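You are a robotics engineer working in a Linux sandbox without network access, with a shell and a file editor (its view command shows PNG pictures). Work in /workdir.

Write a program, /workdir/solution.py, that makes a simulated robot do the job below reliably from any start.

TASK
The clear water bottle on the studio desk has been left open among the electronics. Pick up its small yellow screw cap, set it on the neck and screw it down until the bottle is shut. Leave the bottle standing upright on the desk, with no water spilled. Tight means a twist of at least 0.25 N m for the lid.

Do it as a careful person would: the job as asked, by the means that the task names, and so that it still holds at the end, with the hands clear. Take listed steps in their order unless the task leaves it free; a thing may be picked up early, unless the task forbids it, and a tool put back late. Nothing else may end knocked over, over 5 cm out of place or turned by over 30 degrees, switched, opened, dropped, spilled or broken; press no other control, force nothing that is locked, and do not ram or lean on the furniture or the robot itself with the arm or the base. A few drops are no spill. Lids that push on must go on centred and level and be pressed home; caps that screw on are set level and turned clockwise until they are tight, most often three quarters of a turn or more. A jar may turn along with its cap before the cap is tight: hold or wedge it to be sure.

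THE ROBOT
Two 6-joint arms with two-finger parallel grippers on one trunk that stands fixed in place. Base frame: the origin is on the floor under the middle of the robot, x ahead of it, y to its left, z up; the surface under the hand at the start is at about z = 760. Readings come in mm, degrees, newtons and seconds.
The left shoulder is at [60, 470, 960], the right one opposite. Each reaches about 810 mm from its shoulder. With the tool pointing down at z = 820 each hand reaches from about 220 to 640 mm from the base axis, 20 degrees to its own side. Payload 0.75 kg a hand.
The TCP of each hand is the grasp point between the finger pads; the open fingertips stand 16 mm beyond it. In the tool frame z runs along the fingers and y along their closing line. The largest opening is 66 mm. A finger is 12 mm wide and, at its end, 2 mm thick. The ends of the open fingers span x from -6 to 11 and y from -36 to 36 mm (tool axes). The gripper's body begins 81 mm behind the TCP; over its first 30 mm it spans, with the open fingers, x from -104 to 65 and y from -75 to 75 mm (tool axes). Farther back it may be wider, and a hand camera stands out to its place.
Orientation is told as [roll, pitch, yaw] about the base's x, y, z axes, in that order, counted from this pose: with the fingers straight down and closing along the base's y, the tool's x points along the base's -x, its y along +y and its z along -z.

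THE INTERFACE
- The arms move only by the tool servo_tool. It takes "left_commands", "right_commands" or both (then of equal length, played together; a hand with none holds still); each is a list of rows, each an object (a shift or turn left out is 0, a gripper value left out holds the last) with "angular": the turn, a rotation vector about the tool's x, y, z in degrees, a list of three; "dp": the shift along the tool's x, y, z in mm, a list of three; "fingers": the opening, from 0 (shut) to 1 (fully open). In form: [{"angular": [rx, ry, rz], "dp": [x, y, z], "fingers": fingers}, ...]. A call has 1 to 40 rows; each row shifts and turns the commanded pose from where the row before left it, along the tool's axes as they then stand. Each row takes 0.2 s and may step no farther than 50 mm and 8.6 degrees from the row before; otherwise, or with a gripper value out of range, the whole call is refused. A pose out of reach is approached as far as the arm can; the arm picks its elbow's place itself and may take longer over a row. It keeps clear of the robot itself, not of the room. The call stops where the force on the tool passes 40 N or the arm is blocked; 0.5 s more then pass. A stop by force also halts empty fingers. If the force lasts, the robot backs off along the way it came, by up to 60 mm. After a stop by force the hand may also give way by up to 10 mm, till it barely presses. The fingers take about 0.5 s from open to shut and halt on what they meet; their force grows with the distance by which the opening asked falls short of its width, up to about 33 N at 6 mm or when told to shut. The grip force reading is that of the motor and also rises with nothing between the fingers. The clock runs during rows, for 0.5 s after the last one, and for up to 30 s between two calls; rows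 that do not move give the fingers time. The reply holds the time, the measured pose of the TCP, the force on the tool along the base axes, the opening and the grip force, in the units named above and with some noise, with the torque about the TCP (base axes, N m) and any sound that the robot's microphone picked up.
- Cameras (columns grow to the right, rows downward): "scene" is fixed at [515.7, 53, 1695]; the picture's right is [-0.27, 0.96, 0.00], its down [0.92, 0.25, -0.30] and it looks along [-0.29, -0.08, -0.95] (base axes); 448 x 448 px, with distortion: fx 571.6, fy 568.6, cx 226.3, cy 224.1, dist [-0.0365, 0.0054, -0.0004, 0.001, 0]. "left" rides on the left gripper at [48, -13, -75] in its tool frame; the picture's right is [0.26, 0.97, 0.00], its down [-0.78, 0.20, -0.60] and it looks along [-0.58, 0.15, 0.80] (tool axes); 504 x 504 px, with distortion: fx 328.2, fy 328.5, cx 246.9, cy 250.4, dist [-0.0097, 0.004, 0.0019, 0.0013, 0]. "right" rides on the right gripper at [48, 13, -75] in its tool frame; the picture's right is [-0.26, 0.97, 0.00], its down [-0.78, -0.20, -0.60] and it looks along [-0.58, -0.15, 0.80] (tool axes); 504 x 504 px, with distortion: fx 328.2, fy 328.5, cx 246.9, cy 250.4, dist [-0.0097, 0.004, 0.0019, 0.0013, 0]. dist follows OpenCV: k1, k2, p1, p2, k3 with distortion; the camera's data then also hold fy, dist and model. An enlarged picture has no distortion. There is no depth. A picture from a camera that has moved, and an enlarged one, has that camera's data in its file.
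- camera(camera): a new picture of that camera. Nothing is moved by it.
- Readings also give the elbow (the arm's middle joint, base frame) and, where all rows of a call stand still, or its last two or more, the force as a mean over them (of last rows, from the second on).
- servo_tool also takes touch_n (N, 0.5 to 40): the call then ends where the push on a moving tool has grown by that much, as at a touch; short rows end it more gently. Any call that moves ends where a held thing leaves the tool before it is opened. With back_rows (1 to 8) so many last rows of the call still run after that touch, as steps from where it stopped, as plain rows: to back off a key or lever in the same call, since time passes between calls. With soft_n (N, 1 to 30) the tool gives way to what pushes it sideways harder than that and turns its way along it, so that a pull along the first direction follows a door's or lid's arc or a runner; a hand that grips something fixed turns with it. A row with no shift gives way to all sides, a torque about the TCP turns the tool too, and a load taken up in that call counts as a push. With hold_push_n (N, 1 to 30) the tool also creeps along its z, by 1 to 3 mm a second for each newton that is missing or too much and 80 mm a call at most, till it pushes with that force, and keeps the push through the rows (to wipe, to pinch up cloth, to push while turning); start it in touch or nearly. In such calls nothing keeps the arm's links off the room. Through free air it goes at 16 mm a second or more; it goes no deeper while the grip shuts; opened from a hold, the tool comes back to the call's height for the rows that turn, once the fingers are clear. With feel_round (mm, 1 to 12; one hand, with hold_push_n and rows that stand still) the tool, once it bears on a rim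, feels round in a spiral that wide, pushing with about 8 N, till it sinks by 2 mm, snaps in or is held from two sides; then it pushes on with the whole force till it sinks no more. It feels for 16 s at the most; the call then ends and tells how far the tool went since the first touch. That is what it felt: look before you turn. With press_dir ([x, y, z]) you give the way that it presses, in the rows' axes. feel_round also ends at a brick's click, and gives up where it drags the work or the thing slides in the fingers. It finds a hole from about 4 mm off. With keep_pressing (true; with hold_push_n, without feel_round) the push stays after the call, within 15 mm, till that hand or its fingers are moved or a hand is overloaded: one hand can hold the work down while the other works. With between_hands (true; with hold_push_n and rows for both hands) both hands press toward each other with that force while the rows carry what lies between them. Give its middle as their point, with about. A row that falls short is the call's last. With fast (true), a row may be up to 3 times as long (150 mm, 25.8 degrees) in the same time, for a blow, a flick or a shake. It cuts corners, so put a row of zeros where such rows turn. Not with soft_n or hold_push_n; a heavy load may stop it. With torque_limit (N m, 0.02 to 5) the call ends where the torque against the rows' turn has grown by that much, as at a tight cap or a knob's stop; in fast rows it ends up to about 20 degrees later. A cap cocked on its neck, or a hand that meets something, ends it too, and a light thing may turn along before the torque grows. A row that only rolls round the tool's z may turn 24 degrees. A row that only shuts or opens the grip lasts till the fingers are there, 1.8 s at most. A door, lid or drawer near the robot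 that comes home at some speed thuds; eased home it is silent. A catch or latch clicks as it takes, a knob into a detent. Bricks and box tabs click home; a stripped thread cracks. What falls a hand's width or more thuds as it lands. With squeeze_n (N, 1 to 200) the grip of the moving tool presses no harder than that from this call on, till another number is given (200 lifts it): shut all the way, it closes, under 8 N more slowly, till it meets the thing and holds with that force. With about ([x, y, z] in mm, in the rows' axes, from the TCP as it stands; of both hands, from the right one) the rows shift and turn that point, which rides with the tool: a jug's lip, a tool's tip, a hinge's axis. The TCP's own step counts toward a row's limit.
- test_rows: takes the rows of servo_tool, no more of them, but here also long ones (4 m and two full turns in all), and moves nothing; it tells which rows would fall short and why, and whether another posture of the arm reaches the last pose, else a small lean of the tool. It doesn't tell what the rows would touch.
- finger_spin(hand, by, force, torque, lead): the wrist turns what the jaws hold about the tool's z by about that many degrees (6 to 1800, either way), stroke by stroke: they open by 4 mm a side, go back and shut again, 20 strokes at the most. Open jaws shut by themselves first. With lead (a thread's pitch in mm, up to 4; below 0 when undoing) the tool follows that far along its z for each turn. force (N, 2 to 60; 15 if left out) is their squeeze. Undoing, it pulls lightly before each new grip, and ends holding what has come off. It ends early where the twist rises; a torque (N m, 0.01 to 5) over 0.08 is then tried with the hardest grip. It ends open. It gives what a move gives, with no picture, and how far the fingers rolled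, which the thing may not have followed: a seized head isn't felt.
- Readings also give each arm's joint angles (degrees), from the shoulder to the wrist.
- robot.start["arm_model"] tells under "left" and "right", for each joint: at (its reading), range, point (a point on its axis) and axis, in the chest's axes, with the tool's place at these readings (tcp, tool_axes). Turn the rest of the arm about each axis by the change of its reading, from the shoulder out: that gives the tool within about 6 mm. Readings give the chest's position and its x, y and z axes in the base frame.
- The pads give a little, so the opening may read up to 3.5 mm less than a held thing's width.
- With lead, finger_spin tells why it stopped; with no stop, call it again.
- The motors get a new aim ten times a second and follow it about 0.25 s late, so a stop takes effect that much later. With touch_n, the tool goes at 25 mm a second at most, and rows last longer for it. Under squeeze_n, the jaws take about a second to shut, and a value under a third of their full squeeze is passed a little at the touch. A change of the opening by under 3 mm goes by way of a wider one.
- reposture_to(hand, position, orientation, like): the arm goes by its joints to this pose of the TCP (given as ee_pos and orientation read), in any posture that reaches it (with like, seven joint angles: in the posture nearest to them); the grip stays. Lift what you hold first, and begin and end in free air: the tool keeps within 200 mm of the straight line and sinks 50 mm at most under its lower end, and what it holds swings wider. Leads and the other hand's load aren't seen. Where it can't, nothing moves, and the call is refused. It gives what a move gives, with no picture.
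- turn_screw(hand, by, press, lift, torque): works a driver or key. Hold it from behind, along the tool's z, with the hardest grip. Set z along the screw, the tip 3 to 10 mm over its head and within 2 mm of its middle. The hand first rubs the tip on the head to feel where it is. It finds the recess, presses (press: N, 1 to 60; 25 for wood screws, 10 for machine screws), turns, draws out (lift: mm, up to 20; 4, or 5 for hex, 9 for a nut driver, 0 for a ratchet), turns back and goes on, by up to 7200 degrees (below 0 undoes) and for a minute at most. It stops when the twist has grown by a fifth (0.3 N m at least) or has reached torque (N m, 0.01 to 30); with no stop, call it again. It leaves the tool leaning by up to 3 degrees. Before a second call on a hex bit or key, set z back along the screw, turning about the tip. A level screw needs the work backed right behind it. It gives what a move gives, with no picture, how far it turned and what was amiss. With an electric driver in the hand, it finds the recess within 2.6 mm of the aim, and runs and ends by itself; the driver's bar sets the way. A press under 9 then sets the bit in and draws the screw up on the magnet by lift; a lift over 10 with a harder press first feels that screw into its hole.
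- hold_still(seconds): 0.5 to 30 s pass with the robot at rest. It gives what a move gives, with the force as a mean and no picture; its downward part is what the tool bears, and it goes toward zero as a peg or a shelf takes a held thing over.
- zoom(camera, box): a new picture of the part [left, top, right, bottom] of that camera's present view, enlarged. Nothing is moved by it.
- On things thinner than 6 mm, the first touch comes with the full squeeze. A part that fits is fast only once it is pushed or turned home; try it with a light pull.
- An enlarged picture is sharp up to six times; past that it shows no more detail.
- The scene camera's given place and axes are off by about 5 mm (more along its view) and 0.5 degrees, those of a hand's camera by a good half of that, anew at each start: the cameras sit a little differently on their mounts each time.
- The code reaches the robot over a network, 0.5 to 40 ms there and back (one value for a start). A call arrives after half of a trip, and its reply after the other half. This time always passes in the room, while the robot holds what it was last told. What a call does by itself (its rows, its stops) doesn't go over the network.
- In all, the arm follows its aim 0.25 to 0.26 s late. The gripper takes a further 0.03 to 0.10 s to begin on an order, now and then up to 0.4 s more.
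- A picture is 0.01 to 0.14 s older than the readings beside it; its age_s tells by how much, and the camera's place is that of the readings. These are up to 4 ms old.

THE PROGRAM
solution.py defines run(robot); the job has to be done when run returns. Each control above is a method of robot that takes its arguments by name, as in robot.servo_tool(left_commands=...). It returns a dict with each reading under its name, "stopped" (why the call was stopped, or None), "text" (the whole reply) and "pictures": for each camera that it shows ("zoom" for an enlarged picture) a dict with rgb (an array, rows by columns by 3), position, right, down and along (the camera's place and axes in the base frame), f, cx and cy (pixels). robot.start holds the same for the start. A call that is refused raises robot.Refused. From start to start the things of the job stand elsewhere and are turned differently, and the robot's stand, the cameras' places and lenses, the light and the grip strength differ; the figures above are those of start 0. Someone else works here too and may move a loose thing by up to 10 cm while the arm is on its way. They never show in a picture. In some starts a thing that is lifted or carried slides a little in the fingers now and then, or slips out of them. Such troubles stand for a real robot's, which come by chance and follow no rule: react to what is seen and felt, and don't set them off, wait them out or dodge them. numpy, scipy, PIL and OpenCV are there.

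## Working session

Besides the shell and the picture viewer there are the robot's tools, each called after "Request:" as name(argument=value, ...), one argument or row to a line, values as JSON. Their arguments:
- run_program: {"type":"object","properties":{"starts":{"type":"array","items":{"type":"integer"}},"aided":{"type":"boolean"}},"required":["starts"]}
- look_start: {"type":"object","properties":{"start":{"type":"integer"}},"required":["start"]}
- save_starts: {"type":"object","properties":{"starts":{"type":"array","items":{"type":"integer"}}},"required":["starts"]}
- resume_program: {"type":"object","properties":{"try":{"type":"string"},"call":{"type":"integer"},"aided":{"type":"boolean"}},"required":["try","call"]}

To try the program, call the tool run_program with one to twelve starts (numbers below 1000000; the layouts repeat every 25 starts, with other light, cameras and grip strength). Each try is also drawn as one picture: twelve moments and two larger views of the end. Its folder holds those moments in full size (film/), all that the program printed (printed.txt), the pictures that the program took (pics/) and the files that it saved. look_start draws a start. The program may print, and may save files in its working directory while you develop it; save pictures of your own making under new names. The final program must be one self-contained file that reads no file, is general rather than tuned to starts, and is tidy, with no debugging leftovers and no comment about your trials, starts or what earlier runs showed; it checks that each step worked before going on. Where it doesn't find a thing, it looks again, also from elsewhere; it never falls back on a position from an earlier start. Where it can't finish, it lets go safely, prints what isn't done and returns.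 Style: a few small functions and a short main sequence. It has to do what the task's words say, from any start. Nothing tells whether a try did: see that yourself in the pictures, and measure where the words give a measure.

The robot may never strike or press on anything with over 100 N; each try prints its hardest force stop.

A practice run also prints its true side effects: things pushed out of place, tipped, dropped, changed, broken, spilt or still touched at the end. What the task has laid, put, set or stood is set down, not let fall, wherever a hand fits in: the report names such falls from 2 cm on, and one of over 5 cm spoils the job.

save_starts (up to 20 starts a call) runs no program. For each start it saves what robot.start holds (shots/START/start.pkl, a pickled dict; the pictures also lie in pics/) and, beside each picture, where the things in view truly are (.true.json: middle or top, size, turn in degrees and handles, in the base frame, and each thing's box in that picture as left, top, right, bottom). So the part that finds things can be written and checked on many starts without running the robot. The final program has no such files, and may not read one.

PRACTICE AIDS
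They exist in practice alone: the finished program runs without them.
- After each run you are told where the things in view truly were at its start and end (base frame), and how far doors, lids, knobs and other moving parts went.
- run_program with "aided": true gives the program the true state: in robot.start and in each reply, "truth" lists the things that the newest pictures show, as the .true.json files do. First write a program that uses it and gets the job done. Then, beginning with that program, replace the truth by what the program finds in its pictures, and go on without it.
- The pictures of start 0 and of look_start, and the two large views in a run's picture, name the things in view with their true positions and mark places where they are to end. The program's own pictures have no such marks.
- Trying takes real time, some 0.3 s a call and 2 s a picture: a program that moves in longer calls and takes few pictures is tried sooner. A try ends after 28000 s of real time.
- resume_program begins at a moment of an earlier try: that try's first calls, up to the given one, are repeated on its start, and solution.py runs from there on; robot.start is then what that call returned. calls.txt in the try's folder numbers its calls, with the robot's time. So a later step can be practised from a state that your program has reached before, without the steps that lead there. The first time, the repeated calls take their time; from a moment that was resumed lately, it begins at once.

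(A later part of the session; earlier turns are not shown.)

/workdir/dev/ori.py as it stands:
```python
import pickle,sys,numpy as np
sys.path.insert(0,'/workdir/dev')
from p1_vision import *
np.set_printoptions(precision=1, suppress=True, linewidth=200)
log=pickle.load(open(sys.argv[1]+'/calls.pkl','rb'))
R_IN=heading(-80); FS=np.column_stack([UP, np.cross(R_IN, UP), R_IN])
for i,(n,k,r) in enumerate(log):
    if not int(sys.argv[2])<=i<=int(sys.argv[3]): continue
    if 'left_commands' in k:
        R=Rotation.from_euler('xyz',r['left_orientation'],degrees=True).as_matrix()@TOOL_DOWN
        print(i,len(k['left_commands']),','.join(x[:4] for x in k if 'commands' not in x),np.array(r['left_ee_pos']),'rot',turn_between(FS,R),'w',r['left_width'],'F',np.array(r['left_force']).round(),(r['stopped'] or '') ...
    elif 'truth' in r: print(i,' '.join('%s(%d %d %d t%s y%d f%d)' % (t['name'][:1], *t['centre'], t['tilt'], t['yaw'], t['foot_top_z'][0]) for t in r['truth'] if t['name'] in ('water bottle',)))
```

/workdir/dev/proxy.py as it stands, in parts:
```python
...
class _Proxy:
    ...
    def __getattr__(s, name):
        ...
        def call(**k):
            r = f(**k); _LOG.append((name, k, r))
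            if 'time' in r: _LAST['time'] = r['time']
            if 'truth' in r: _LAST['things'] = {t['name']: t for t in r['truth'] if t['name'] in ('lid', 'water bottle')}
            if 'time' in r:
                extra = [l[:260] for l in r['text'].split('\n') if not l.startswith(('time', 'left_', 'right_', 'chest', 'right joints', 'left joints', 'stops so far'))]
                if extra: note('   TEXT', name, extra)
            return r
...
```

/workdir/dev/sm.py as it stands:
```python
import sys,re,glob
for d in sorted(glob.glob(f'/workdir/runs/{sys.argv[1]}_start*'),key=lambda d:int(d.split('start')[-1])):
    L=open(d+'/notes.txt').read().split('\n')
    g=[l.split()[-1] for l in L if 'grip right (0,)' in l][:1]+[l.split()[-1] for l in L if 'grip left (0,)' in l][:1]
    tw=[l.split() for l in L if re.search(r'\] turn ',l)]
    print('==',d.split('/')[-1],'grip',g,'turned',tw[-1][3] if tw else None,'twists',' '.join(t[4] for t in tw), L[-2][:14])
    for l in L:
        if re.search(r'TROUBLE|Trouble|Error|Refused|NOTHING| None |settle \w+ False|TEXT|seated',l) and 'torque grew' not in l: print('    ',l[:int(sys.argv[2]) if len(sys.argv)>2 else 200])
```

```bash
cd /workdir; python3 dev/sm.py 015 190
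```

```text
== 015_start4 grip ['21.80', '22.00'] turned 153.20 twists 0.05 0.06 0.06 -0.12 0.44 0.53 [138 t139]   r
     [112 t104] seated 119.60 [ 0.5 -0.4 11.9] [ 424.2 -109.   988.1] 0.08
== 015_start5 grip ['32.80', '32.90'] turned None twists  
     [93 t84]   settle left False 16 err [-3.5  0.1 -2.1] [-0.  -0.1 -0.5] at [412.8 102.8 975. ] q [  28.3   23.6  118.2  -57.8  -67.2 -148.8]
     [95 t85]   ring_in_hand l b None tool [-12.5 -19.4   1.1] c 0.31 sh [53, 51, 51] | w(426 105 859 t8 y80 f748) l(409 -320 791 t2 y-90 f784)
     [95 t85] TROUBLE the left hand lost sight of the bottle w(426 105 859 t8 y80 f748) l(409 -320 791 t2 y-90 f784)
     [120 t112]   find r b None tool [-392.4   84.8  128.2] tilt [-5.5 23. ] skew [-2.  -1.9 -0. ] c 0.29 sh [82, 87, 81] | w(470 225 791 t90 y-177 f751) l(414 -316 766 t0 y-83 f760)
     [137 t118]   find r b None tool [-285.2   43.9   87. ] tilt [-1.7 15.2] skew [-2.  -1.9 -0. ] c 0.26 sh [31, 31, 30] | w(470 225 791 t90 y-177 f751) l(414 -316 766 t0 y-83 f760)
     [144 t124]   find r b None tool [-457.3   95.3  116.3] tilt [-5.6 18.4] skew [-2.  -1.9 -0. ] c 0.28 sh [78, 78, 72] | w(470 225 791 t90 y-177 f751) l(414 -316 766 t0 y-83 f760)
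     [146 t124]   find r b None tool [-497.2   93.7  130.8] tilt [-6.7 20.1] skew [-2.  -1.9 -0. ] c 0.27 sh [74, 75, 69] | w(470 225 791 t90 y-177 f751) l(414 -316 766 t0 y-83 f760)
     [155 t124]   find r b None tool [-459.7   97.1  118.3] tilt [-6.3 19. ] skew [-2.  -1.9 -0. ] c 0.27 sh [75, 72, 74] | w(470 225 791 t90 y-177 f751) l(414 -316 766 t0 y-83 f760)
     [157 t124]   find r b None tool [-415.2   89.8  101.5] tilt [-6.6 19.9] skew [-2.  -1.9 -0. ] c 0.29 sh [72, 75, 77] | w(470 225 791 t90 y-177 f751) l(414 -316 766 t0 y-83 f760)
     [161 t124] TROUBLE the bottle is not to be seen w(470 225 791 t90 y-177 f751) l(414 -316 766 t0 y-83 f760)
     [180 t140]   find r b None tool [-368.7   83.5  116.9] tilt [-6.8 23.6] skew [-2.  -1.9 -0. ] c 0.28 sh [87, 84, 77] | w(470 225 791 t90 y-177 f751) l(414 -316 766 t0 y-83 f760)
     [197 t146]   find r b None tool [-352.4   53.   116.7] tilt [ 1.1 -5.1] skew [-2.  -1.9 -0. ] c 0.29 sh [24, 22, 21] | w(470 225 791 t90 y-177 f751) l(414 -316 766 t0 y-83 f760)
     [204 t152]   find r b None tool [-454.1   93.5  113.4] tilt [-5.9 18.8] skew [-2.  -1.9 -0. ] c 0.27 sh [67, 77, 62] | w(470 225 791 t90 y-177 f751) l(414 -316 766 t0 y-83 f760)
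     [206 t152]   find r b None tool [-489.1   92.6  126. ] tilt [-6.6 19.8] skew [-2.  -1.9 -0. ] c 0.29 sh [76, 79, 70] | w(470 225 791 t90 y-177 f751) l(414 -316 766 t0 y-83 f760)
     [215 t152]   find r b None tool [-516.1   94.   136.3] tilt [-6.7 18.9] skew [-2.  -1.9 -0. ] c 0.27 sh [84, 86, 81] | w(470 225 791 t90 y-177 f751) l(414 -316 766 t0 y-83 f760)
     [217 t152]   find r b None tool [-494.8   94.3  129. ] tilt [-6.5 20. ] skew [-2.  -1.9 -0. ] c 0.28 sh [70, 77, 75] | w(470 225 791 t90 y-177 f751) l(414 -316 766 t0 y-83 f760)
     [221 t152] TROUBLE the bottle is not to be seen w(470 225 791 t90 y-177 f751) l(414 -316 766 t0 y-83 f760)
     [240 t169]   find r b None tool [-389.4   83.4  125.2] tilt [-5.7 22.9] skew [-2.  -1.9 -0. ] c 0.29 sh [87, 88, 83] | w(470 225 791 t90 y-177 f751) l(414 -316 766 t0 y-83 f760)
     [257 t175]   find r b None tool [-355.6   52.8  117.8] tilt [-2.  -5.1] skew [-2.  -1.9 -0. ] c 0.30 sh [26, 21, 24] | w(470 225 791 t90 y-177 f751) l(414 -316 766 t0 y-83 f760)
     [264 t181]   find r b None tool [-452.2   94.2  111.6] tilt [-6.4 19. ] skew [-2.  -1.9 -0. ] c 0.29 sh [69, 73, 49] | w(470 225 791 t90 y-177 f751) l(414 -316 766 t0 y-83 f760)
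     [266 t181]   find r b None tool [-414.1   85.5   96.8] tilt [-6.5 18.5] skew [-2.  -1.9 -0. ] c 0.29 sh [83, 69, 50] | w(470 225 791 t90 y-177 f751) l(414 -316 766 t0 y-83 f760)
     [275 t181]   find r b None tool [-453.5   95.8  112.8] tilt [-5.6 18.8] skew [-2.  -1.9 -0. ] c 0.28 sh [80, 79, 73] | w(470 225 791 t90 y-177 f751) l(414 -316 766 t0 y-83 f760)
     [277 t181]   find r b None tool [-462.7   96.4  116.1] tilt [-5.6 18.3] skew [-2.  -1.9 -0. ] c 0.27 sh [81, 77, 68] | w(470 225 791 t90 y-177 f751) l(414 -316 766 t0 y-83 f760)
     [281 t181] TROUBLE the bottle is not to be seen w(470 225 791 t90 y-177 f751) l(414 -316 766 t0 y-83 f760)
         raise Trouble("the cap is not on the bottle")
     <run_path>.Trouble: the cap is not on the bottle
== 015_start6 grip ['22.00', '22.00'] turned 190.20 twists 0.07 0.02 0.05 0.12 -0.14 0.40 0.45 0.52 [105 t118]   r
     [1 t2]    TEXT reposture_to ['head pan, tilt: [-12.0, 56.7]']
     [2 t3]    TEXT servo_tool ['head pan, tilt: [-12.0, 56.7]']
     [3 t6]    TEXT servo_tool ['head pan, tilt: [-12.0, 56.7]']
     [6 t8]    TEXT servo_tool ['head pan, tilt: [-12.0, 56.7]']
     [7 t8]    TEXT servo_tool ['head pan, tilt: [-12.0, 56.7]']
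     [13 t12]    TEXT servo_tool ['head pan, tilt: [-12.0, 56.7]']
     [14 t16]    TEXT reposture_to ['head pan, tilt: [-12.0, 56.7]']
     [16 t18]    TEXT servo_tool ['head pan, tilt: [-12.0, 56.7]']
     [18 t20]    TEXT servo_tool ['head pan, tilt: [-12.0, 56.7]']
     [20 t22]    TEXT servo_tool ['head pan, tilt: [-12.0, 56.7]']
     [21 t24]    TEXT servo_tool ['head pan, tilt: [-12.0, 56.7]']
     [22 t26]    TEXT servo_tool ['head pan, tilt: [-12.0, 56.7]']
     [24 t28]    TEXT servo_tool ['head pan, tilt: [-12.0, 56.7]']
     [25 t29]    TEXT servo_tool ['head pan, tilt: [-12.0, 56.7]']
     [27 t30]    TEXT servo_tool ['head pan, tilt: [-12.0, 56.7]']
     [28 t31]    TEXT servo_tool ['head pan, tilt: [-12.0, 56.7]']
     [30 t32]    TEXT servo_tool ['head pan, tilt: [-12.0, 56.7]']
     [31 t33]    TEXT servo_tool ['head pan, tilt: [-12.0, 56.7]']
     [33 t35]    TEXT servo_tool ['head pan, tilt: [-12.0, 56.7]']
     [34 t36]    TEXT servo_tool ['head pan, tilt: [-12.0, 56.7]']
     [35 t36]    TEXT servo_tool ['head pan, tilt: [-12.0, 56.7]']
     [37 t38]    TEXT servo_tool ['head pan, tilt: [-12.0, 56.7]']
     [38 t40]    TEXT servo_tool ['head pan, tilt: [-12.0, 56.7]']
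     [40 t42]    TEXT servo_tool ['head pan, tilt: [-12.0, 56.7]']
     [42 t43]    TEXT servo_tool ['head pan, tilt: [-12.0, 56.7]']
     [43 t44]    TEXT servo_tool ['head pan, tilt: [-12.0, 56.7]']
     [44 t44]    TEXT servo_tool ['head pan, tilt: [-12.0, 56.7]']
     [45 t45]    TEXT servo_tool ['head pan, tilt: [-12.0, 56.7]']
     [46 t47]    TEXT servo_tool ['head pan, tilt: [-12.0, 56.7]']
     [48 t48]    TEXT servo_tool ['head pan, tilt: [-12.0, 56.7]']
     [49 t49]    TEXT servo_tool ['head pan, tilt: [-12.0, 56.7]']
     [50 t50]    TEXT servo_tool ['head pan, tilt: [-12.0, 56.7]']
     [52 t51]    TEXT servo_tool ['head pan, tilt: [-12.0, 56.7]']
     [54 t52]    TEXT servo_tool ['head pan, tilt: [-12.0, 56.7]']
     [56 t54]    TEXT servo_tool ['head pan, tilt: [-12.0, 56.7]']
     [58 t55]    TEXT servo_tool ['head pan, tilt: [-12.0, 56.7]']
     [60 t56]    TEXT servo_tool ['head pan, tilt: [-12.0, 56.7]']
     [62 t57]    TEXT servo_tool ['head pan, tilt: [-12.0, 56.7]']
     [64 t58]    TEXT servo_tool ['head pan, tilt: [-12.0, 56.7]']
     [65 t60]    TEXT servo_tool ['head pan, tilt: [-12.0, 56.7]']
     [67 t61]    TEXT servo_tool ['head pan, tilt: [-12.0, 56.7]']
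     [68 t62]    TEXT servo_tool ['head pan, tilt: [-12.0, 56.7]']
     [69 t63]    TEXT servo_tool ['head pan, tilt: [-12.0, 56.7]']
     [70 t66]    TEXT servo_tool ['head pan, tilt: [-12.0, 56.7]']
     [71 t67]    TEXT servo_tool ['head pan, tilt: [-12.0, 56.7]']
     [74 t69]    TEXT servo_tool ['head pan, tilt: [-12.0, 56.7]']
     [75 t70]    TEXT servo_tool ['head pan, tilt: [-12.0, 56.7]']
     [78 t72]    TEXT servo_tool ['head pan, tilt: [-12.0, 56.7]']
     [79 t73]    TEXT servo_tool ['head pan, tilt: [-12.0, 56.7]']
     [82 t76]    TEXT servo_tool ['head pan, tilt: [-12.0, 56.7]']
     [83 t81]    TEXT servo_tool ['head pan, tilt: [-12.0, 56.7]']
     [83 t81] seated 119.40 [-0.1 -2.1 14. ] [ 419.  -110.8  985. ] 0.07
     [84 t84]    TEXT servo_tool ['head pan, tilt: [-12.0, 56.7]']
     [85 t86]    TEXT servo_tool ['head pan, tilt: [-12.0, 56.7]']
     [86 t87]    TEXT servo_tool ['head pan, tilt: [-12.0, 56.7]']
     [88 t89]    TEXT servo_tool ['head pan, tilt: [-12.0, 56.7]']
     [89 t92]    TEXT servo_tool ['head pan, tilt: [-12.0, 56.7]']
     [90 t95]    TEXT servo_tool ['head pan, tilt: [-12.0, 56.7]']
     [91 t98]    TEXT servo_tool ['head pan, tilt: [-12.0, 56.7]']
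     [92 t101]    TEXT servo_tool ['head pan, tilt: [-12.0, 56.7]']
     [94 t104]    TEXT servo_tool ['head pan, tilt: [-12.0, 56.7]']
     [96 t106]    TEXT servo_tool ['head pan, tilt: [-12.0, 56.7]']
     [98 t107]    TEXT servo_tool ['head pan, tilt: [-12.0, 56.7]']
     [100 t109]    TEXT servo_tool ['head pan, tilt: [-12.0, 56.7]']
     [101 t111]    TEXT servo_tool ['head pan, tilt: [-12.0, 56.7]']
     [102 t113]    TEXT servo_tool ['head pan, tilt: [-12.0, 56.7]']
     [103 t115]    TEXT servo_tool ['head pan, tilt: [-12.0, 56.7]']
     [104 t118]    TEXT servo_tool ['head pan, tilt: [-12.0, 56.7]']
== 015_start8 grip ['23.90', '23.80'] turned 239.60 twists 0.07 0.10 0.09 0.06 0.07 -0.20 0.36 0.51 [144 t154]   r
     [110 t106] seated 119.50 [ 3.4 -0.7 15.3] [ 416.1 -108.3  986.9] 0.06
== 015_start10 grip ['30.50', '30.20'] turned 158.00 twists 0.08 0.09 0.04 -0.16 0.31 0.28 0.43 0.45 0.50 [141 t143]   r
     [108 t103] seated 119.30 [ 1.  -1.2 12.9] [ 425.3 -108.7  985.3] 0.07
== 015_start12 grip ['33.30', '33.10'] turned None twists  
     [121 t109] seated 120.10 [ 4.1 -2.4 23.6] [ 412.7 -104.5  988.9] 0.12
     [121 t109] TROUBLE the cap doesn't drop onto the thread w(409 -104 867 t0 y-160 f760) l(413 -105 979 t1 y151 f973)
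     [184 t151]   find r c None tool [-542.2   45.8  289.2] c 0.21 sh [13, 18, 17] | w(409 -104 866 t0 y-160 f760) l(412 -317 766 t0 y-91 f760)
     [189 t151] TROUBLE the cap is not to be seen w(409 -104 866 t0 y-160 f760) l(412 -317 766 t0 y-91 f760)
     [246 t177]   find r c None tool [-542.1   41.   296.2] c 0.22 sh [18, 17, 12] | w(409 -104 866 t0 y-160 f760) l(412 -317 766 t0 y-91 f760)
     [251 t177] TROUBLE the cap is not to be seen w(409 -104 866 t0 y-160 f760) l(412 -317 766 t0 y-91 f760)
     [308 t203]   find r c None tool [-520.3   42.8  276. ] c 0.22 sh [20, 16, 19] | w(409 -104 866 t0 y-160 f760) l(412 -317 766 t0 y-91 f760)
     [313 t203] TROUBLE the cap is not to be seen w(409 -104 866 t0 y-160 f760) l(412 -317 766 t0 y-91 f760)
         raise Trouble("the cap is not on the bottle")
     <run_path>.Trouble: the cap is not on the bottle
== 015_start13 grip ['22.70', '22.40'] turned 189.80 twists 0.08 0.09 0.06 0.19 0.28 0.32 0.43 0.43 0.49 0.48 0.45 0.44 [303 t239]   r
     [1 t2]    TEXT reposture_to ['head pan, tilt: [23.4, 44.4]']
     [2 t3]    TEXT servo_tool ['head pan, tilt: [23.4, 44.4]']
     [3 t6]    TEXT servo_tool ['head pan, tilt: [23.4, 44.4]']
     [8 t8]    TEXT servo_tool ['head pan, tilt: [23.4, 44.4]']
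     [9 t9]    TEXT servo_tool ['head pan, tilt: [23.4, 44.4]']
     [12 t12]    TEXT servo_tool ['head pan, tilt: [23.4, 44.4]']
     [13 t16]    TEXT reposture_to ['head pan, tilt: [23.4, 44.4]']
     [15 t17]    TEXT servo_tool ['head pan, tilt: [23.4, 44.4]']
     [17 t19]    TEXT servo_tool ['head pan, tilt: [23.4, 44.4]']
     [19 t22]    TEXT servo_tool ['head pan, tilt: [23.4, 44.4]']
     [20 t24]    TEXT servo_tool ['head pan, tilt: [23.4, 44.4]']
     [21 t26]    TEXT servo_tool ['head pan, tilt: [23.4, 44.4]']
     [23 t27]    TEXT servo_tool ['head pan, tilt: [23.4, 44.4]']
     [24 t28]    TEXT servo_tool ['head pan, tilt: [23.4, 44.4]']
     [26 t30]    TEXT servo_tool ['head pan, tilt: [23.4, 44.4]']
     [27 t31]    TEXT servo_tool ['head pan, tilt: [23.4, 44.4]']
     [29 t32]    TEXT servo_tool ['head pan, tilt: [23.4, 44.4]']
     [30 t33]    TEXT servo_tool ['head pan, tilt: [23.4, 44.4]']
     [32 t35]    TEXT servo_tool ['head pan, tilt: [23.4, 44.4]']
     [33 t36]    TEXT servo_tool ['head pan, tilt: [23.4, 44.4]']
     [34 t36]    TEXT servo_tool ['head pan, tilt: [23.4, 44.4]']
     [36 t39]    TEXT servo_tool ['head pan, tilt: [23.4, 44.4]']
     [37 t40]    TEXT servo_tool ['head pan, tilt: [23.4, 44.4]']
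     [39 t43]    TEXT servo_tool ['head pan, tilt: [23.4, 44.4]']
     [41 t44]    TEXT servo_tool ['head pan, tilt: [23.4, 44.4]']
     [42 t45]    TEXT servo_tool ['head pan, tilt: [23.4, 44.4]']
     [43 t46]    TEXT servo_tool ['head pan, tilt: [23.4, 44.4]']
     [44 t47]    TEXT servo_tool ['head pan, tilt: [23.4, 44.4]']
     [45 t48]    TEXT servo_tool ['head pan, tilt: [23.4, 44.4]']
     [47 t49]    TEXT servo_tool ['head pan, tilt: [23.4, 44.4]']
     [48 t50]    TEXT servo_tool ['head pan, tilt: [23.4, 44.4]']
     [49 t51]    TEXT servo_tool ['head pan, tilt: [23.4, 44.4]']
     [51 t52]    TEXT servo_tool ['head pan, tilt: [23.4, 44.4]']
     [53 t54]    TEXT servo_tool ['head pan, tilt: [23.4, 44.4]']
     [55 t55]    TEXT servo_tool ['head pan, tilt: [23.4, 44.4]']
     [57 t56]    TEXT servo_tool ['head pan, tilt: [23.4, 44.4]']
     [59 t57]    TEXT servo_tool ['head pan, tilt: [23.4, 44.4]']
     [61 t58]    TEXT servo_tool ['head pan, tilt: [23.4, 44.4]']
     [63 t60]    TEXT servo_tool ['head pan, tilt: [23.4, 44.4]']
     [65 t61]    TEXT servo_tool ['head pan, tilt: [23.4, 44.4]']
     [67 t62]    TEXT servo_tool ['head pan, tilt: [23.4, 44.4]']
     [69 t63]    TEXT servo_tool ['head pan, tilt: [23.4, 44.4]']
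     [71 t64]    TEXT servo_tool ['head pan, tilt: [23.4, 44.4]']
     [72 t65]    TEXT servo_tool ['head pan, tilt: [23.4, 44.4]']
     [73 t66]    TEXT servo_tool ['head pan, tilt: [23.4, 44.4]']
     [74 t66]    TEXT servo_tool ['head pan, tilt: [23.4, 44.4]']
     [75 t67]    TEXT servo_tool ['head pan, tilt: [23.4, 44.4]']
     [76 t68]    TEXT servo_tool ['head pan, tilt: [23.4, 44.4]']
     [77 t69]    TEXT servo_tool ['head pan, tilt: [23.4, 44.4]']
     [78 t69]    TEXT servo_tool ['head pan, tilt: [23.4, 44.4]']
     [79 t70]    TEXT servo_tool ['head pan, tilt: [23.4, 44.4]']
     [80 t71]    TEXT servo_tool ['head pan, tilt: [23.4, 44.4]']
     [81 t72]    TEXT servo_tool ['head pan, tilt: [23.4, 44.4]']
     [82 t72]    TEXT servo_tool ['head pan, tilt: [23.4, 44.4]']
     [83 t73]    TEXT servo_tool ['head pan, tilt: [23.4, 44.4]']
     [84 t74]    TEXT servo_tool ['head pan, tilt: [23.4, 44.4]']
     [85 t74]   ring_in_hand l b NOTHING at [ 390.1 -101.8  917.4] 0.17 | w(406 -108 866 t0 y-104 f760) l(407 -323 791 t3 y-90 f783)
     [85 t74] TROUBLE the left hand lost sight of the bottle w(406 -108 866 t0 y-104 f760) l(407 -323 791 t3 y-90 f783)
     [86 t75]    TEXT servo_tool ['head pan, tilt: [23.4, 44.4]']
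     [87 t76]    TEXT servo_tool ['head pan, tilt: [23.4, 44.4]']
     [88 t77]    TEXT servo_tool ['head pan, tilt: [23.4, 44.4]']
     [89 t81]    TEXT servo_tool ['head pan, tilt: [23.4, 44.4]']
     [90 t83]    TEXT servo_tool ['head pan, tilt: [23.4, 44.4]']
     [91 t84]    TEXT servo_tool ['head pan, tilt: [23.4, 44.4]']
     [92 t86]    TEXT servo_tool ['head pan, tilt: [23.4, 44.4]']
     [93 t88]    TEXT servo_tool ['head pan, tilt: [23.4, 44.4]']
     [94 t89]    TEXT servo_tool ['head pan, tilt: [23.4, 44.4]']
     [95 t93]    TEXT servo_tool ['head pan, tilt: [23.4, 44.4]']
     [96 t96]    TEXT reposture_to ['head pan, tilt: [23.4, 44.4]']
     [97 t97]    TEXT servo_tool ['head pan, tilt: [23.4, 44.4]']
     [98 t100]    TEXT servo_tool ['head pan, tilt: [23.4, 44.4]']
     [104 t102]    TEXT servo_tool ['head pan, tilt: [23.4, 44.4]']
     [105 t102]    TEXT servo_tool ['head pan, tilt: [23.4, 44.4]']
     [121 t106]    TEXT servo_tool ['head pan, tilt: [23.4, 44.4]']
     [137 t111]    TEXT servo_tool ['head pan, tilt: [23.4, 44.4]']
     [152 t111] TROUBLE the cap is not to be seen w(406 -107 866 t0 y-100 f760) l(406 -312 766 t0 y-90 f760)
     [153 t116]    TEXT servo_tool ['head pan, tilt: [23.4, 44.4]']
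     [154 t117]    TEXT servo_tool ['head pan, tilt: [23.4, 44.4]']
     [155 t119]    TEXT servo_tool ['head pan, tilt: [23.4, 44.4]']
     [156 t120]    TEXT servo_tool ['head pan, tilt: [23.4, 44.4]']
     [157 t121]    TEXT reposture_to ['head pan, tilt: [23.4, 44.4]']
     [158 t121]    TEXT servo_tool ['head pan, tilt: [23.4, 44.4]']
     [159 t124]    TEXT servo_tool ['head pan, tilt: [23.4, 44.4]']
     [165 t126]    TEXT servo_tool ['head pan, tilt: [23.4, 44.4]']
     [166 t127]    TEXT servo_tool ['head pan, tilt: [23.4, 44.4]']
     [182 t130]    TEXT servo_tool ['head pan, tilt: [23.4, 44.4]']
     [198 t134]    TEXT servo_tool ['head pan, tilt: [23.4, 44.4]']
     [207 t137]    TEXT servo_tool ['head pan, tilt: [23.4, 44.4]']
     [208 t141]    TEXT reposture_to ['head pan, tilt: [23.4, 44.4]']
     [210 t143]    TEXT servo_tool ['head pan, tilt: [23.4, 44.4]']
     [212 t145]    TEXT servo_tool ['head pan, tilt: [23.4, 44.4]']
     [214 t147]    TEXT servo_tool ['head pan, tilt: [23.4, 44.4]']
     [215 t148]    TEXT servo_tool ['head pan, tilt: [23.4, 44.4]']
     [216 t150]    TEXT servo_tool ['head pan, tilt: [23.4, 44.4]']
     [218 t152]    TEXT servo_tool ['head pan, tilt: [23.4, 44.4]']
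     [220 t153]    TEXT servo_tool ['head pan, tilt: [23.4, 44.4]']
     [221 t154]    TEXT servo_tool ['head pan, tilt: [23.4, 44.4]']
     [223 t155]    TEXT servo_tool ['head pan, tilt: [23.4, 44.4]']
     [225 t157]    TEXT servo_tool ['head pan, tilt: [23.4, 44.4]']
     [226 t158]    TEXT servo_tool ['head pan, tilt: [23.4, 44.4]']
     [227 t158]    TEXT servo_tool ['head pan, tilt: [23.4, 44.4]']
     [228 t159]    TEXT servo_tool ['head pan, tilt: [23.4, 44.4]']
     [229 t160]    TEXT servo_tool ['head pan, tilt: [23.4, 44.4]']
     [230 t160]    TEXT servo_tool ['head pan, tilt: [23.4, 44.4]']
     [231 t161]    TEXT servo_tool ['head pan, tilt: [23.4, 44.4]']
     [232 t162]    TEXT servo_tool ['head pan, tilt: [23.4, 44.4]']
     [234 t164]    TEXT servo_tool ['head pan, tilt: [23.4, 44.4]']
     [235 t165]    TEXT servo_tool ['head pan, tilt: [23.4, 44.4]']
     [237 t166]    TEXT servo_tool ['head pan, tilt: [23.4, 44.4]']
     [239 t167]    TEXT servo_tool ['head pan, tilt: [23.4, 44.4]']
     [240 t168]    TEXT servo_tool ['head pan, tilt: [23.4, 44.4]']
     [241 t169]    TEXT servo_tool ['head pan, tilt: [23.4, 44.4]']
     [242 t169]    TEXT servo_tool ['head pan, tilt: [23.4, 44.4]']
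     [243 t170]    TEXT servo_tool ['head pan, tilt: [23.4, 44.4]']
     [244 t172]    TEXT servo_tool ['head pan, tilt: [23.4, 44.4]']
     [245 t174]    TEXT servo_tool ['head pan, tilt: [23.4, 44.4]']
     [246 t175]    TEXT servo_tool ['head pan, tilt: [23.4, 44.4]']
     [249 t177]    TEXT servo_tool ['head pan, tilt: [23.4, 44.4]']
     [250 t178]    TEXT servo_tool ['head pan, tilt: [23.4, 44.4]']
     [253 t180]    TEXT servo_tool ['head pan, tilt: [23.4, 44.4]']
     [254 t181]    TEXT servo_tool ['head pan, tilt: [23.4, 44.4]']
     [255 t181]    TEXT servo_tool ['head pan, tilt: [23.4, 44.4]']
     [256 t182]    TEXT servo_tool ['head pan, tilt: [23.4, 44.4]']
     [257 t183]    TEXT servo_tool ['head pan, tilt: [23.4, 44.4]']
     [260 t185]    TEXT servo_tool ['head pan, tilt: [23.4, 44.4]']
     [261 t185]    TEXT servo_tool ['head pan, tilt: [23.4, 44.4]']
     [262 t186]    TEXT servo_tool ['head pan, tilt: [23.4, 44.4]']
     [263 t187]    TEXT servo_tool ['head pan, tilt: [23.4, 44.4]']
     [266 t188]    TEXT servo_tool ['head pan, tilt: [23.4, 44.4]']
     [269 t192]    TEXT servo_tool ['head pan, tilt: [23.4, 44.4]']
     [270 t198]    TEXT servo_tool ['head pan, tilt: [23.4, 44.4]']
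     [270 t198] seated 119.10 [ 4.1 -1.  13. ] [408.3 -98.3 984.9] 0.08
     [271 t199]    TEXT servo_tool ['head pan, tilt: [23.4, 44.4]']
     [272 t202]    TEXT servo_tool ['head pan, tilt: [23.4, 44.4]']
     [273 t203]    TEXT servo_tool ['head pan, tilt: [23.4, 44.4]']
     [274 t204]    TEXT servo_tool ['head pan, tilt: [23.4, 44.4]']
     [275 t205]    TEXT servo_tool ['head pan, tilt: [23.4, 44.4]']
     [277 t206]    TEXT servo_tool ['head pan, tilt: [23.4, 44.4]']
     [278 t209]    TEXT servo_tool ['head pan, tilt: [23.4, 44.4]']
     [279 t212]    TEXT servo_tool ['head pan, tilt: [23.4, 44.4]']
     [280 t215]    TEXT servo_tool ['head pan, tilt: [23.4, 44.4]']
     [281 t218]    TEXT servo_tool ['head pan, tilt: [23.4, 44.4]']
     [282 t219]    TEXT servo_tool ['head pan, tilt: [23.4, 44.4]']
     [284 t221]    TEXT servo_tool ['head pan, tilt: [23.4, 44.4]']
     [286 t222]    TEXT servo_tool ['head pan, tilt: [23.4, 44.4]']
     [288 t223]    TEXT servo_tool ['head pan, tilt: [23.4, 44.4]']
     [290 t225]    TEXT servo_tool ['head pan, tilt: [23.4, 44.4]']
     [292 t226]    TEXT servo_tool ['head pan, tilt: [23.4, 44.4]']
     [294 t227]    TEXT servo_tool ['head pan, tilt: [23.4, 44.4]']
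     [296 t229]    TEXT servo_tool ['head pan, tilt: [23.4, 44.4]']
     [298 t230]    TEXT servo_tool ['head pan, tilt: [23.4, 44.4]']
     [299 t232]    TEXT servo_tool ['head pan, tilt: [23.4, 44.4]']
     [300 t234]    TEXT servo_tool ['head pan, tilt: [23.4, 44.4]']
     [301 t235]    TEXT servo_tool ['head pan, tilt: [23.4, 44.4]']
     [302 t239]    TEXT servo_tool ['head pan, tilt: [23.4, 44.4]']
== 015_start14 grip ['25.00', '25.10'] turned 151.20 twists 0.08 0.10 0.07 -0.02 0.34 0.46 0.53 [131 t133]   r
     [1 t2]    TEXT reposture_to ['head pan, tilt: [-8.9, 50.4]']
     [2 t3]    TEXT servo_tool ['head pan, tilt: [-8.9, 50.4]']
     [3 t6]    TEXT servo_tool ['head pan, tilt: [-8.9, 50.4]']
     [6 t8]    TEXT servo_tool ['head pan, tilt: [-8.9, 50.4]']
     [7 t9]    TEXT servo_tool ['head pan, tilt: [-8.9, 50.4]']
     [13 t13]    TEXT servo_tool ['head pan, tilt: [-8.9, 50.4]']
     [14 t17]    TEXT reposture_to ['head pan, tilt: [-8.9, 50.4]']
     [16 t19]    TEXT servo_tool ['head pan, tilt: [-8.9, 50.4]']
     [18 t21]    TEXT servo_tool ['head pan, tilt: [-8.9, 50.4]']
     [20 t23]    TEXT servo_tool ['head pan, tilt: [-8.9, 50.4]']
     [21 t25]    TEXT servo_tool ['head pan, tilt: [-8.9, 50.4]']
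     [22 t27]    TEXT servo_tool ['head pan, tilt: [-8.9, 50.4]']
     [24 t28]    TEXT servo_tool ['head pan, tilt: [-8.9, 50.4]']
     [25 t29]    TEXT servo_tool ['head pan, tilt: [-8.9, 50.4]']
     [27 t31]    TEXT servo_tool ['head pan, tilt: [-8.9, 50.4]']
     [28 t32]    TEXT servo_tool ['head pan, tilt: [-8.9, 50.4]']
     [30 t33]    TEXT servo_tool ['head pan, tilt: [-8.9, 50.4]']
     [31 t34]    TEXT servo_tool ['head pan, tilt: [-8.9, 50.4]']
     [33 t36]    TEXT servo_tool ['head pan, tilt: [-8.9, 50.4]']
     [34 t36]    TEXT servo_tool ['head pan, tilt: [-8.9, 50.4]']
     [35 t37]    TEXT servo_tool ['head pan, tilt: [-8.9, 50.4]']
     [36 t38]    TEXT servo_tool ['head pan, tilt: [-8.9, 50.4]']
     [37 t39]    TEXT servo_tool ['head pan, tilt: [-8.9, 50.4]']
     [38 t40]    TEXT servo_tool ['head pan, tilt: [-8.9, 50.4]']
     [39 t40]    TEXT servo_tool ['head pan, tilt: [-8.9, 50.4]']
     [40 t41]    TEXT servo_tool ['head pan, tilt: [-8.9, 50.4]']
     [41 t42]    TEXT servo_tool ['head pan, tilt: [-8.9, 50.4]']
     [43 t44]    TEXT servo_tool ['head pan, tilt: [-8.9, 50.4]']
     [44 t45]    TEXT servo_tool ['head pan, tilt: [-8.9, 50.4]']
     [46 t47]    TEXT servo_tool ['head pan, tilt: [-8.9, 50.4]']
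     [48 t48]    TEXT servo_tool ['head pan, tilt: [-8.9, 50.4]']
     [49 t49]    TEXT servo_tool ['head pan, tilt: [-8.9, 50.4]']
     [50 t51]    TEXT servo_tool ['head pan, tilt: [-8.9, 50.4]']
     [52 t52]    TEXT servo_tool ['head pan, tilt: [-8.9, 50.4]']
     [53 t53]    TEXT servo_tool ['head pan, tilt: [-8.9, 50.4]']
     [54 t54]    TEXT servo_tool ['head pan, tilt: [-8.9, 50.4]']
     [56 t55]    TEXT servo_tool ['head pan, tilt: [-8.9, 50.4]']
     [58 t56]    TEXT servo_tool ['head pan, tilt: [-8.9, 50.4]']
     [60 t58]    TEXT servo_tool ['head pan, tilt: [-8.9, 50.4]']
     [62 t59]    TEXT servo_tool ['head pan, tilt: [-8.9, 50.4]']
     [64 t60]    TEXT servo_tool ['head pan, tilt: [-8.9, 50.4]']
     [66 t61]    TEXT servo_tool ['head pan, tilt: [-8.9, 50.4]']
     [68 t62]    TEXT servo_tool ['head pan, tilt: [-8.9, 50.4]']
     [70 t64]    TEXT servo_tool ['head pan, tilt: [-8.9, 50.4]']
     [71 t65]    TEXT servo_tool ['head pan, tilt: [-8.9, 50.4]']
     [73 t67]    TEXT servo_tool ['head pan, tilt: [-8.9, 50.4]']
     [74 t68]    TEXT servo_tool ['head pan, tilt: [-8.9, 50.4]']
     [75 t69]    TEXT servo_tool ['head pan, tilt: [-8.9, 50.4]']
     [76 t71]    TEXT servo_tool ['head pan, tilt: [-8.9, 50.4]']
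     [77 t72]    TEXT servo_tool ['head pan, tilt: [-8.9, 50.4]']
     [80 t74]    TEXT servo_tool ['head pan, tilt: [-8.9, 50.4]']
     [81 t76]    TEXT servo_tool ['head pan, tilt: [-8.9, 50.4]']
     [84 t77]    TEXT servo_tool ['head pan, tilt: [-8.9, 50.4]']
     [85 t78]    TEXT servo_tool ['head pan, tilt: [-8.9, 50.4]']
     [86 t79]    TEXT servo_tool ['head pan, tilt: [-8.9, 50.4]']
     [89 t80]    TEXT servo_tool ['head pan, tilt: [-8.9, 50.4]']
     [90 t81]    TEXT servo_tool ['head pan, tilt: [-8.9, 50.4]']
     [91 t82]    TEXT servo_tool ['head pan, tilt: [-8.9, 50.4]']
     [94 t85]    TEXT servo_tool ['head pan, tilt: [-8.9, 50.4]']
     [95 t90]    TEXT servo_tool ['head pan, tilt: [-8.9, 50.4]']
     [95 t90] seated 119.70 [ 1.1 -1.5 15.1] [ 402.4 -114.6  982.9] 0.11
     [96 t92]    TEXT servo_tool ['head pan, tilt: [-8.9, 50.4]']
     [97 t95]    TEXT servo_tool ['head pan, tilt: [-8.9, 50.4]']
     [98 t96]    TEXT servo_tool ['head pan, tilt: [-8.9, 50.4]']
     [99 t96]    TEXT servo_tool ['head pan, tilt: [-8.9, 50.4]']
     [100 t97]    TEXT servo_tool ['head pan, tilt: [-8.9, 50.4]']
     [101 t98]    TEXT servo_tool ['head pan, tilt: [-8.9, 50.4]']
     [102 t99]    TEXT servo_tool ['head pan, tilt: [-8.9, 50.4]']
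     [103 t100]    TEXT servo_tool ['head pan, tilt: [-8.9, 50.4]']
     [104 t100]    TEXT servo_tool ['head pan, tilt: [-8.9, 50.4]']
     [105 t101]    TEXT servo_tool ['head pan, tilt: [-8.9, 50.4]']
     [106 t102]    TEXT servo_tool ['head pan, tilt: [-8.9, 50.4]']
     [107 t102]    TEXT servo_tool ['head pan, tilt: [-8.9, 50.4]']
     [108 t103]    TEXT servo_tool ['head pan, tilt: [-8.9, 50.4]']
     [110 t104]    TEXT servo_tool ['head pan, tilt: [-8.9, 50.4]']
     [111 t105]    TEXT servo_tool ['head pan, tilt: [-8.9, 50.4]']
     [112 t106]    TEXT servo_tool ['head pan, tilt: [-8.9, 50.4]']
     [113 t107]    TEXT servo_tool ['head pan, tilt: [-8.9, 50.4]']
     [115 t108]    TEXT servo_tool ['head pan, tilt: [-8.9, 50.4]']
     [116 t111]    TEXT servo_tool ['head pan, tilt: [-8.9, 50.4]']
     [117 t114]    TEXT servo_tool ['head pan, tilt: [-8.9, 50.4]']
     [118 t117]    TEXT servo_tool ['head pan, tilt: [-8.9, 50.4]']
     [120 t121]    TEXT servo_tool ['head pan, tilt: [-8.9, 50.4]']
     [122 t122]    TEXT servo_tool ['head pan, tilt: [-8.9, 50.4]']
     [124 t123]    TEXT servo_tool ['head pan, tilt: [-8.9, 50.4]']
     [126 t125]    TEXT servo_tool ['head pan, tilt: [-8.9, 50.4]']
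     [127 t126]    TEXT servo_tool ['head pan, tilt: [-8.9, 50.4]']
     [128 t128]    TEXT servo_tool ['head pan, tilt: [-8.9, 50.4]']
     [129 t129]    TEXT servo_tool ['head pan, tilt: [-8.9, 50.4]']
     [130 t133]    TEXT servo_tool ['head pan, tilt: [-8.9, 50.4]']
```

```bash
cd /workdir; sed -i "s/'stops so far'))/'stops so far', 'head pan'))/" dev/proxy.py; sed -i "s/and 'torque grew' not in l/and 'torque grew' not in l and 'head pan' not in l and ' find ' not in l/" dev/sm.py; grep -v "head pan" runs/015_start5/notes.txt | sed -n '8,36p' | cut -c1-150; python3 dev/ori.py runs/015_start5 72 96 | cut -c1-120
```

```text
[22 t24]   settle left True 1 err [ 1.3 -0.9 -0.3] [0.4 0.2 0.6] at [413.7 -24.9 953. ] q [  42.9   36.4   98.6  -47.8  -55.6 -149. ]
[23 t26]   grip left (0,) {} 22.50 force 32.90
[24 t26]    hangs [0.  0.  2.6] 0.61 [413.9 -25.1 953.4] 22.50 w(415 -27 867 t0 y80 f760) l(340 -70 766 t0 y-90 f760)
[27 t29]   settle left True 3 err [ 1.9 -0.2 -0.9] [-0.5 -0.2  0. ] at [413.8 -26.  973.5] q [  42.9   33.7   98.3  -49.6  -53.3 -146. ]
[28 t29]    hangs [0.  0.  2.6] 0.60 [413.8 -26.  973.5] 22.40 w(415 -28 887 t1 y80 f780) l(340 -70 766 t0 y-90 f760)
[30 t30]    hangs [0.  0.  2.6] 0.58 [415.3  -5.2 982.2] 22.40 w(417 -9 895 t2 y80 f787) l(340 -70 766 t0 y-90 f760)
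[32 t32]    hangs [0.  0.  2.6] 0.58 [413.9  20.1 977.5] 22.40 w(416 17 890 t1 y80 f783) l(340 -70 766 t0 y-90 f760)
[34 t33]    hangs [0.  0.  2.6] 0.56 [413.8  41.1 976.3] 22.40 w(415 38 889 t2 y80 f781) l(340 -70 766 t0 y-90 f760)
[36 t34]    hangs [0.  0.  2.6] 0.55 [414.   63.8 977.9] 22.40 w(416 61 890 t2 y81 f782) l(340 -70 766 t0 y-90 f760)
[38 t35]    hangs [-2.  -2.  -3.5] 0.46 [413.7  85.4 977.5] 21.70 w(415 84 887 t2 y80 f779) l(340 -70 766 t0 y-90 f760)
[40 t36]    hangs [ 0.   0.  -1.5] 0.46 [413.9 107.7 976.3] 21.60 w(415 106 885 t3 y80 f777) l(340 -70 766 t0 y-90 f760)
[44 t40]   settle left True 4 err [-2.9  1.1 -0.6] [ 0.6 -0.2 -0.3] at [415.1 107.3 958.4] q [  27.3   26.5  117.9  -58.3  -69.7 -150.6]
[45 t42]   grip left (66,) {} 66.20 force 0.00
[46 t42]   ring_in_hand l b [413.4 104.9 959.1] tool [0.6 2.  1.6] c 0.72 sh [94, 94, 94] | w(415 102 866 t0 y80 f760) l(340 -70 766 t0 y-90 f760)
[49 t47]   pick_cap r c [340.1 -68.5 765.6] tool [-99.2   0.5 117. ] c 0.88 sh [87, 87, 86] | w(415 102 866 t0 y80 f760) l(340 -70 766 t0 y-90 f760)
[51 t50]   settle right True 1 err [-0.9  0.  -1.6] [-0.2 -0.1 -0.1] at [ 340.1 -169.4  814. ] q [ 45.8  24.9 105.2   3.4  49.7 -46.7]
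[52 t50]   pick_cap r c [341.4 -69.1 765.3] tool [-100.2   -1.4   48.9] tilt [ 0.3 -0.1] skew [-2.  -1.9 -0. ] c 0.89 sh [89, 87, 89] | w(415 102 866 
[54 t52]   settle right True 1 err [ 0.3  1.  -0.3] [ 0.1 -0.   0.2] at [342.4 -68.8 810. ] q [ 53.8  37.7  82.7   3.1  59.4 -37.6]
[55 t52]   pick_cap r c [339.3 -70.5 767.4] tool [ 1.7  3.1 42.6] c 0.88 sh [95, 95, 95] | w(415 102 866 t0 y80 f760) l(340 -70 766 t0 y-90 f760)
[57 t54]   settle right True 1 err [0.  1.6 1.3] [-0.2  0.3 -0.1] at [340.9 -70.5 793.7] q [ 53.8  38.7  84.3   3.1  56.2 -38. ]
[58 t54]   pick_cap r c [339.5 -70.1 767.4] tool [-0.3  1.6 26.3] c 0.85 sh [95, 95, 95] | w(415 102 866 t0 y80 f760) l(340 -70 766 t0 y-90 f760)
[63 t59]   settle right True 4 err [-0.2  0.7  0.1] [ 0.3 -0.3 -0. ] at [340.2 -70.3 781. ] q [ 53.9  40.5  83.8   3.3  55.7 -38.1]
[64 t59]   grip_cap r c [339.5 -70.1 767.4] tool [-0.3  0.6 13.6] c 0.83 sh [96, 95, 96] | w(415 102 866 t0 y80 f760) l(340 -70 766 t0 y-90 f760)
[65 t61]   grip right (0,) {} 30.10 force 32.80
[67 t62]   held_cap r c [336.7 -76.6 782. ] tool [ 0.   0.  13.2] c 0.58 sh [79, 79, 79] | w(415 102 866 t0 y80 f760) l(338 -77 781 t2 y-90 f774)
[69 t65]   ring_in_hand l b [413.2 105.2 958.7] tool [0.2 2.2 1.2] c 0.74 sh [96, 96, 96] | w(415 102 866 t0 y80 f760) l(410 -318 789 t3 y-90 f781)
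[72 t68]   settle left True 3 err [ 0.3  0.9 -0.2] [0.6 0.3 0.1] at [414.1 105.2 955.4] q [  27.7   26.8  118.   -58.   -69.3 -151.3]
[73 t69]   grip left (0,) {} 24.40 force 32.60
[74 t69]    hangs [ 0.  -2.   2.6] 0.53 [413.4 105.  955.2] 24.40 w(415 102 867 t0 y80 f760) l(409 -319 789 t3 y-90 f782)
72 1  [414.1 105.2 955.4] rot [ 0.3 -0.5 -0.1] w 66.2 F [ 5. -2.  5.] 
73 3 sque [413.4 105.  955.2] rot [ 0.1 -0.4 -0.1] w 24.4 F [2. 0. 4.] 
74 w(415 102 867 t0 y80 f760)
75 3  [412.7 104.7 955.8] rot [ 1.3  1.4 -0.3] w 24.3 F [  9.  -6. -14.] 
76 3  [412.3 104.8 977.4] rot [ 0.  -0.1 -0.3] w 22.4 F [13. -5. -8.] 
77 w(411 101 867 t2 y79 f759)
78 1  [412.8 105.3 977.4] rot [-0.1 -0.1  0.1] w 22.5 F [12. -5. -1.] 
79 1  [412.  105.6 977.6] rot [ 0.  -1.9  0.1] w 22.4 F [ 6. -4. -0.] 
80 1  [412.2 105.5 977. ] rot [-0.3 -1.6  0.1] w 22.9 F [0. 1. 3.] 
81 1  [412.  105.4 977. ] rot [-0.4 -1.4 -0.1] w 22.8 F [-7.  4.  7.] 
82 1  [412.9 104.6 976.9] rot [-0.6 -0.7 -0.3] w 22.9 F [-8.  6.  9.] 
83 1  [412.6 103.5 976.9] rot [-0.6 -0.4 -0.1] w 22.8 F [2. 1. 9.] 
84 1  [412.7 101.9 976.5] rot [-0.3 -0.4  0.2] w 22.8 F [ 4. -2. 10.] 
85 1  [412.5 102.3 976.6] rot [-0.  -0.5  0.1] w 22.5 F [ 9. -6. 15.] 
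86 1  [413.  103.5 976.8] rot [-0.  -0.8  0.2] w 22.3 F [ 5. -9. 19.] 
87 1  [413.1 104.4 977.1] rot [-0.1 -0.8  0.2] w 22.4 F [ 4. -8. 24.] 
88 1  [413.2 106.1 977. ] rot [-0.4 -0.7 -0. ] w 22.2 F [-5. -4. 28.] 
89 1  [412.8 106.  976.9] rot [-0.6 -0.8 -0.2] w 22.2 F [-9.  3. 34.] 
90 1  [412.5 104.  975.6] rot [-0.2 -0.8  0.1] w 22.1 F [-4.  1. 35.] 
91 1  [412.7 103.  975. ] rot [-0.1 -0.3  0.2] w 22.4 F [-3. -2. 32.] 
92 1  [412.8 102.8 975. ] rot [-0.  -0.3  0.3] w 22.4 F [ 6. -5. 33.] 
93 1  [412.8 102.8 975. ] rot [ 0.1 -0.3  0.4] w 22.7 F [  9. -10.  34.] 
94 3 sque [416.3 109.3 963.9] rot [ 3.2 -3.3  1.1] w 66.1 F [ 3. -1. 31.] 
95 w(426 105 859 t8 y80 f748)
96 w(426 105 859 t8 y80 f748)
```

```bash
cd /workdir; grep -v "head pan" runs/015_start12/notes.txt | grep -B14 -m1 "seated" | cut -c1-175; for s in 4 6 8 10 13 14; do grep -v "head pan" runs/015_start$s/notes.txt | grep -B2 -m1 "seated" | cut -c1-165; done
```

```text
[94 t80]   settle left True 2 err [-0.1  0.5  0.2] [-4.4 -1.  -2.9] at [423.1 -94.4 938.7] q [  49.2   44.1   83.7  -43.5  -43.1 -145.3]
[95 t81]   grip left (0,) {} 34.10 force 33.00
[98 t84]   held_cap r c [ 398.  -208.4 1020.4] tool [-3.1  0.1 10.1] c 0.68 sh [81, 81, 81] | w(409 -104 867 t0 y-160 f760) l(397 -208 1021 t1 y-90 f1014)
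[99 t84]   set_cap r b [ 412.  -102.   953.5] tool [-109.5  -14.5   76.8] c 0.75 sh [89, 88, 88] | w(409 -104 867 t0 y-160 f760) l(397 -208 1021 t1 y-90 f1014)
[102 t88]   settle right True 2 err [ 0.8 -0.6 -3.9] [-0.1  0.1 -0.2] at [ 411.4  -96.2 1005.6] q [ 46.8  33.1  51.8  -0.2  95.  -43.4]
[103 t88]   held_cap r c [411.3 -93.2 995.8] tool [-3.   0.1  9.8] c 0.67 sh [88, 88, 88] | w(409 -104 867 t0 y-160 f760) l(411 -94 996 t1 y-89 f989)
[104 t88]   set_cap r b [ 411.  -103.7  956. ] tool [ 7.6  0.5 49.6] c 0.59 sh [88, 88, 88] | w(409 -104 867 t0 y-160 f760) l(410 -94 996 t1 y-89 f989)
[109 t93]   settle right True 5 err [-0.8  0.1  1. ] [ 1.9 -1.9 -0.2] at [ 411.2 -107.5  996.8] q [ 45.9  33.4  53.1  -0.1  96.3 -44.3]
[110 t93]   held_cap r c [ 410.7 -104.7  986.6] tool [-3.1  0.1 10.1] c 0.69 sh [78, 79, 79] | w(409 -104 867 t0 y-160 f760) l(410 -105 987 t3 y-89 f980)
[111 t93]   set_cap r b [ 411.3 -103.1  954.3] tool [-5.7 -1.6 42.3] c 0.45 sh [91, 91, 91] | w(409 -104 867 t0 y-160 f760) l(410 -105 987 t3 y-89 f980)
[117 t98]   settle right True 6 err [0.5 0.7 1.6] [ 1.6 -1.6 -0.2] at [ 412.1 -105.7  996. ] q [ 46.   33.5  53.1  -0.2  95.8 -44.2]
[118 t98]   held_cap r c [ 411.7 -102.9  985.9] tool [-3.1  0.1 10.1] c 0.67 sh [80, 80, 80] | w(409 -104 867 t0 y-160 f760) l(411 -103 986 t2 y-89 f979)
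[119 t98]   set_cap r b [ 411.2 -103.7  955.3] tool [-3.2 -0.3 40.7] c 0.46 sh [96, 94, 96] | w(409 -104 867 t0 y-160 f760) l(411 -103 986 t2 y-89 f979)
[120 t102] touch [ 2.2  1.4 23.6] [ 413.7 -105.1  989. ]
[121 t109] seated 120.10 [ 4.1 -2.4 23.6] [ 412.7 -104.5  988.9] 0.12
[110 t95]   set_cap r b [ 424.  -108.8  962.7] tool [-1.6 -0.  41.6] c 0.42 sh [93, 93, 93] | w(425 -104 867 t0 y-19 f760) l(425 -104 988 t2 y-93 f981)
[111 t98] touch [-0.1  0.3 13.4] [ 424.4 -108.6  989.6]
[112 t104] seated 119.60 [ 0.5 -0.4 11.9] [ 424.2 -109.   988.1] 0.08
[81 t73]   set_cap r b [ 418.6 -108.5  957.8] tool [-1.2 -0.9 43.4] c 0.46 sh [93, 93, 93] | w(417 -107 867 t0 y-147 f760) l(417 -108 988 t2 y-90 f981)
[82 t76] touch [-0.  -2.9 21.9] [ 419.1 -110.6  992.9]
[83 t81] seated 119.40 [-0.1 -2.1 14. ] [ 419.  -110.8  985. ] 0.07
[108 t96]   set_cap r b [ 413.1 -108.   958.7] tool [-0.1 -0.  42. ] c 0.40 sh [94, 94, 94] | w(415 -111 867 t0 y-5 f760) l(416 -109 987 t2 y-91 f980)
[109 t100] touch [ 1.8  2.2 21.7] [ 415.3 -106.1  993.3]
[110 t106] seated 119.50 [ 3.4 -0.7 15.3] [ 416.1 -108.3  986.9] 0.06
[106 t94]   set_cap r b [ 422.8 -106.8  957.1] tool [ 0.7  0.2 45.1] c 0.42 sh [92, 94, 94] | w(424 -112 867 t0 y164 f760) l(425 -112 988 t1 y-90 f981)
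[107 t98] touch [ 0.7  0.2 14.3] [ 423.7 -104.7  986.7]
[108 t103] seated 119.30 [ 1.  -1.2 12.9] [ 425.3 -108.7  985.3] 0.07
[268 t188]   set_cap r b [403.  -96.9 959.2] tool [ 0.1  0.2 41. ] c 0.48 sh [100, 100, 100] | w(407 -107 867 t1 y-100 f760) l(408 -106 987 t3 y-92 f980)
[269 t192] touch [ 2.4  0.8 20. ] [405.7 -94.5 991.9]
[270 t198] seated 119.10 [ 4.1 -1.  13. ] [408.3 -98.3 984.9] 0.08
[93 t82]   set_cap r b [ 401.4 -113.5  955.5] tool [-1.5 -0.7 39.3] c 0.39 sh [95, 95, 95] | w(401 -116 867 t0 y-118 f760) l(402 -116 983 t2 y-90 f976)
[94 t85] touch [ 0.2 -1.  17. ] [ 402.1 -114.5  984.8]
[95 t90] seated 119.70 [ 1.1 -1.5 15.1] [ 402.4 -114.6  982.9] 0.11
```

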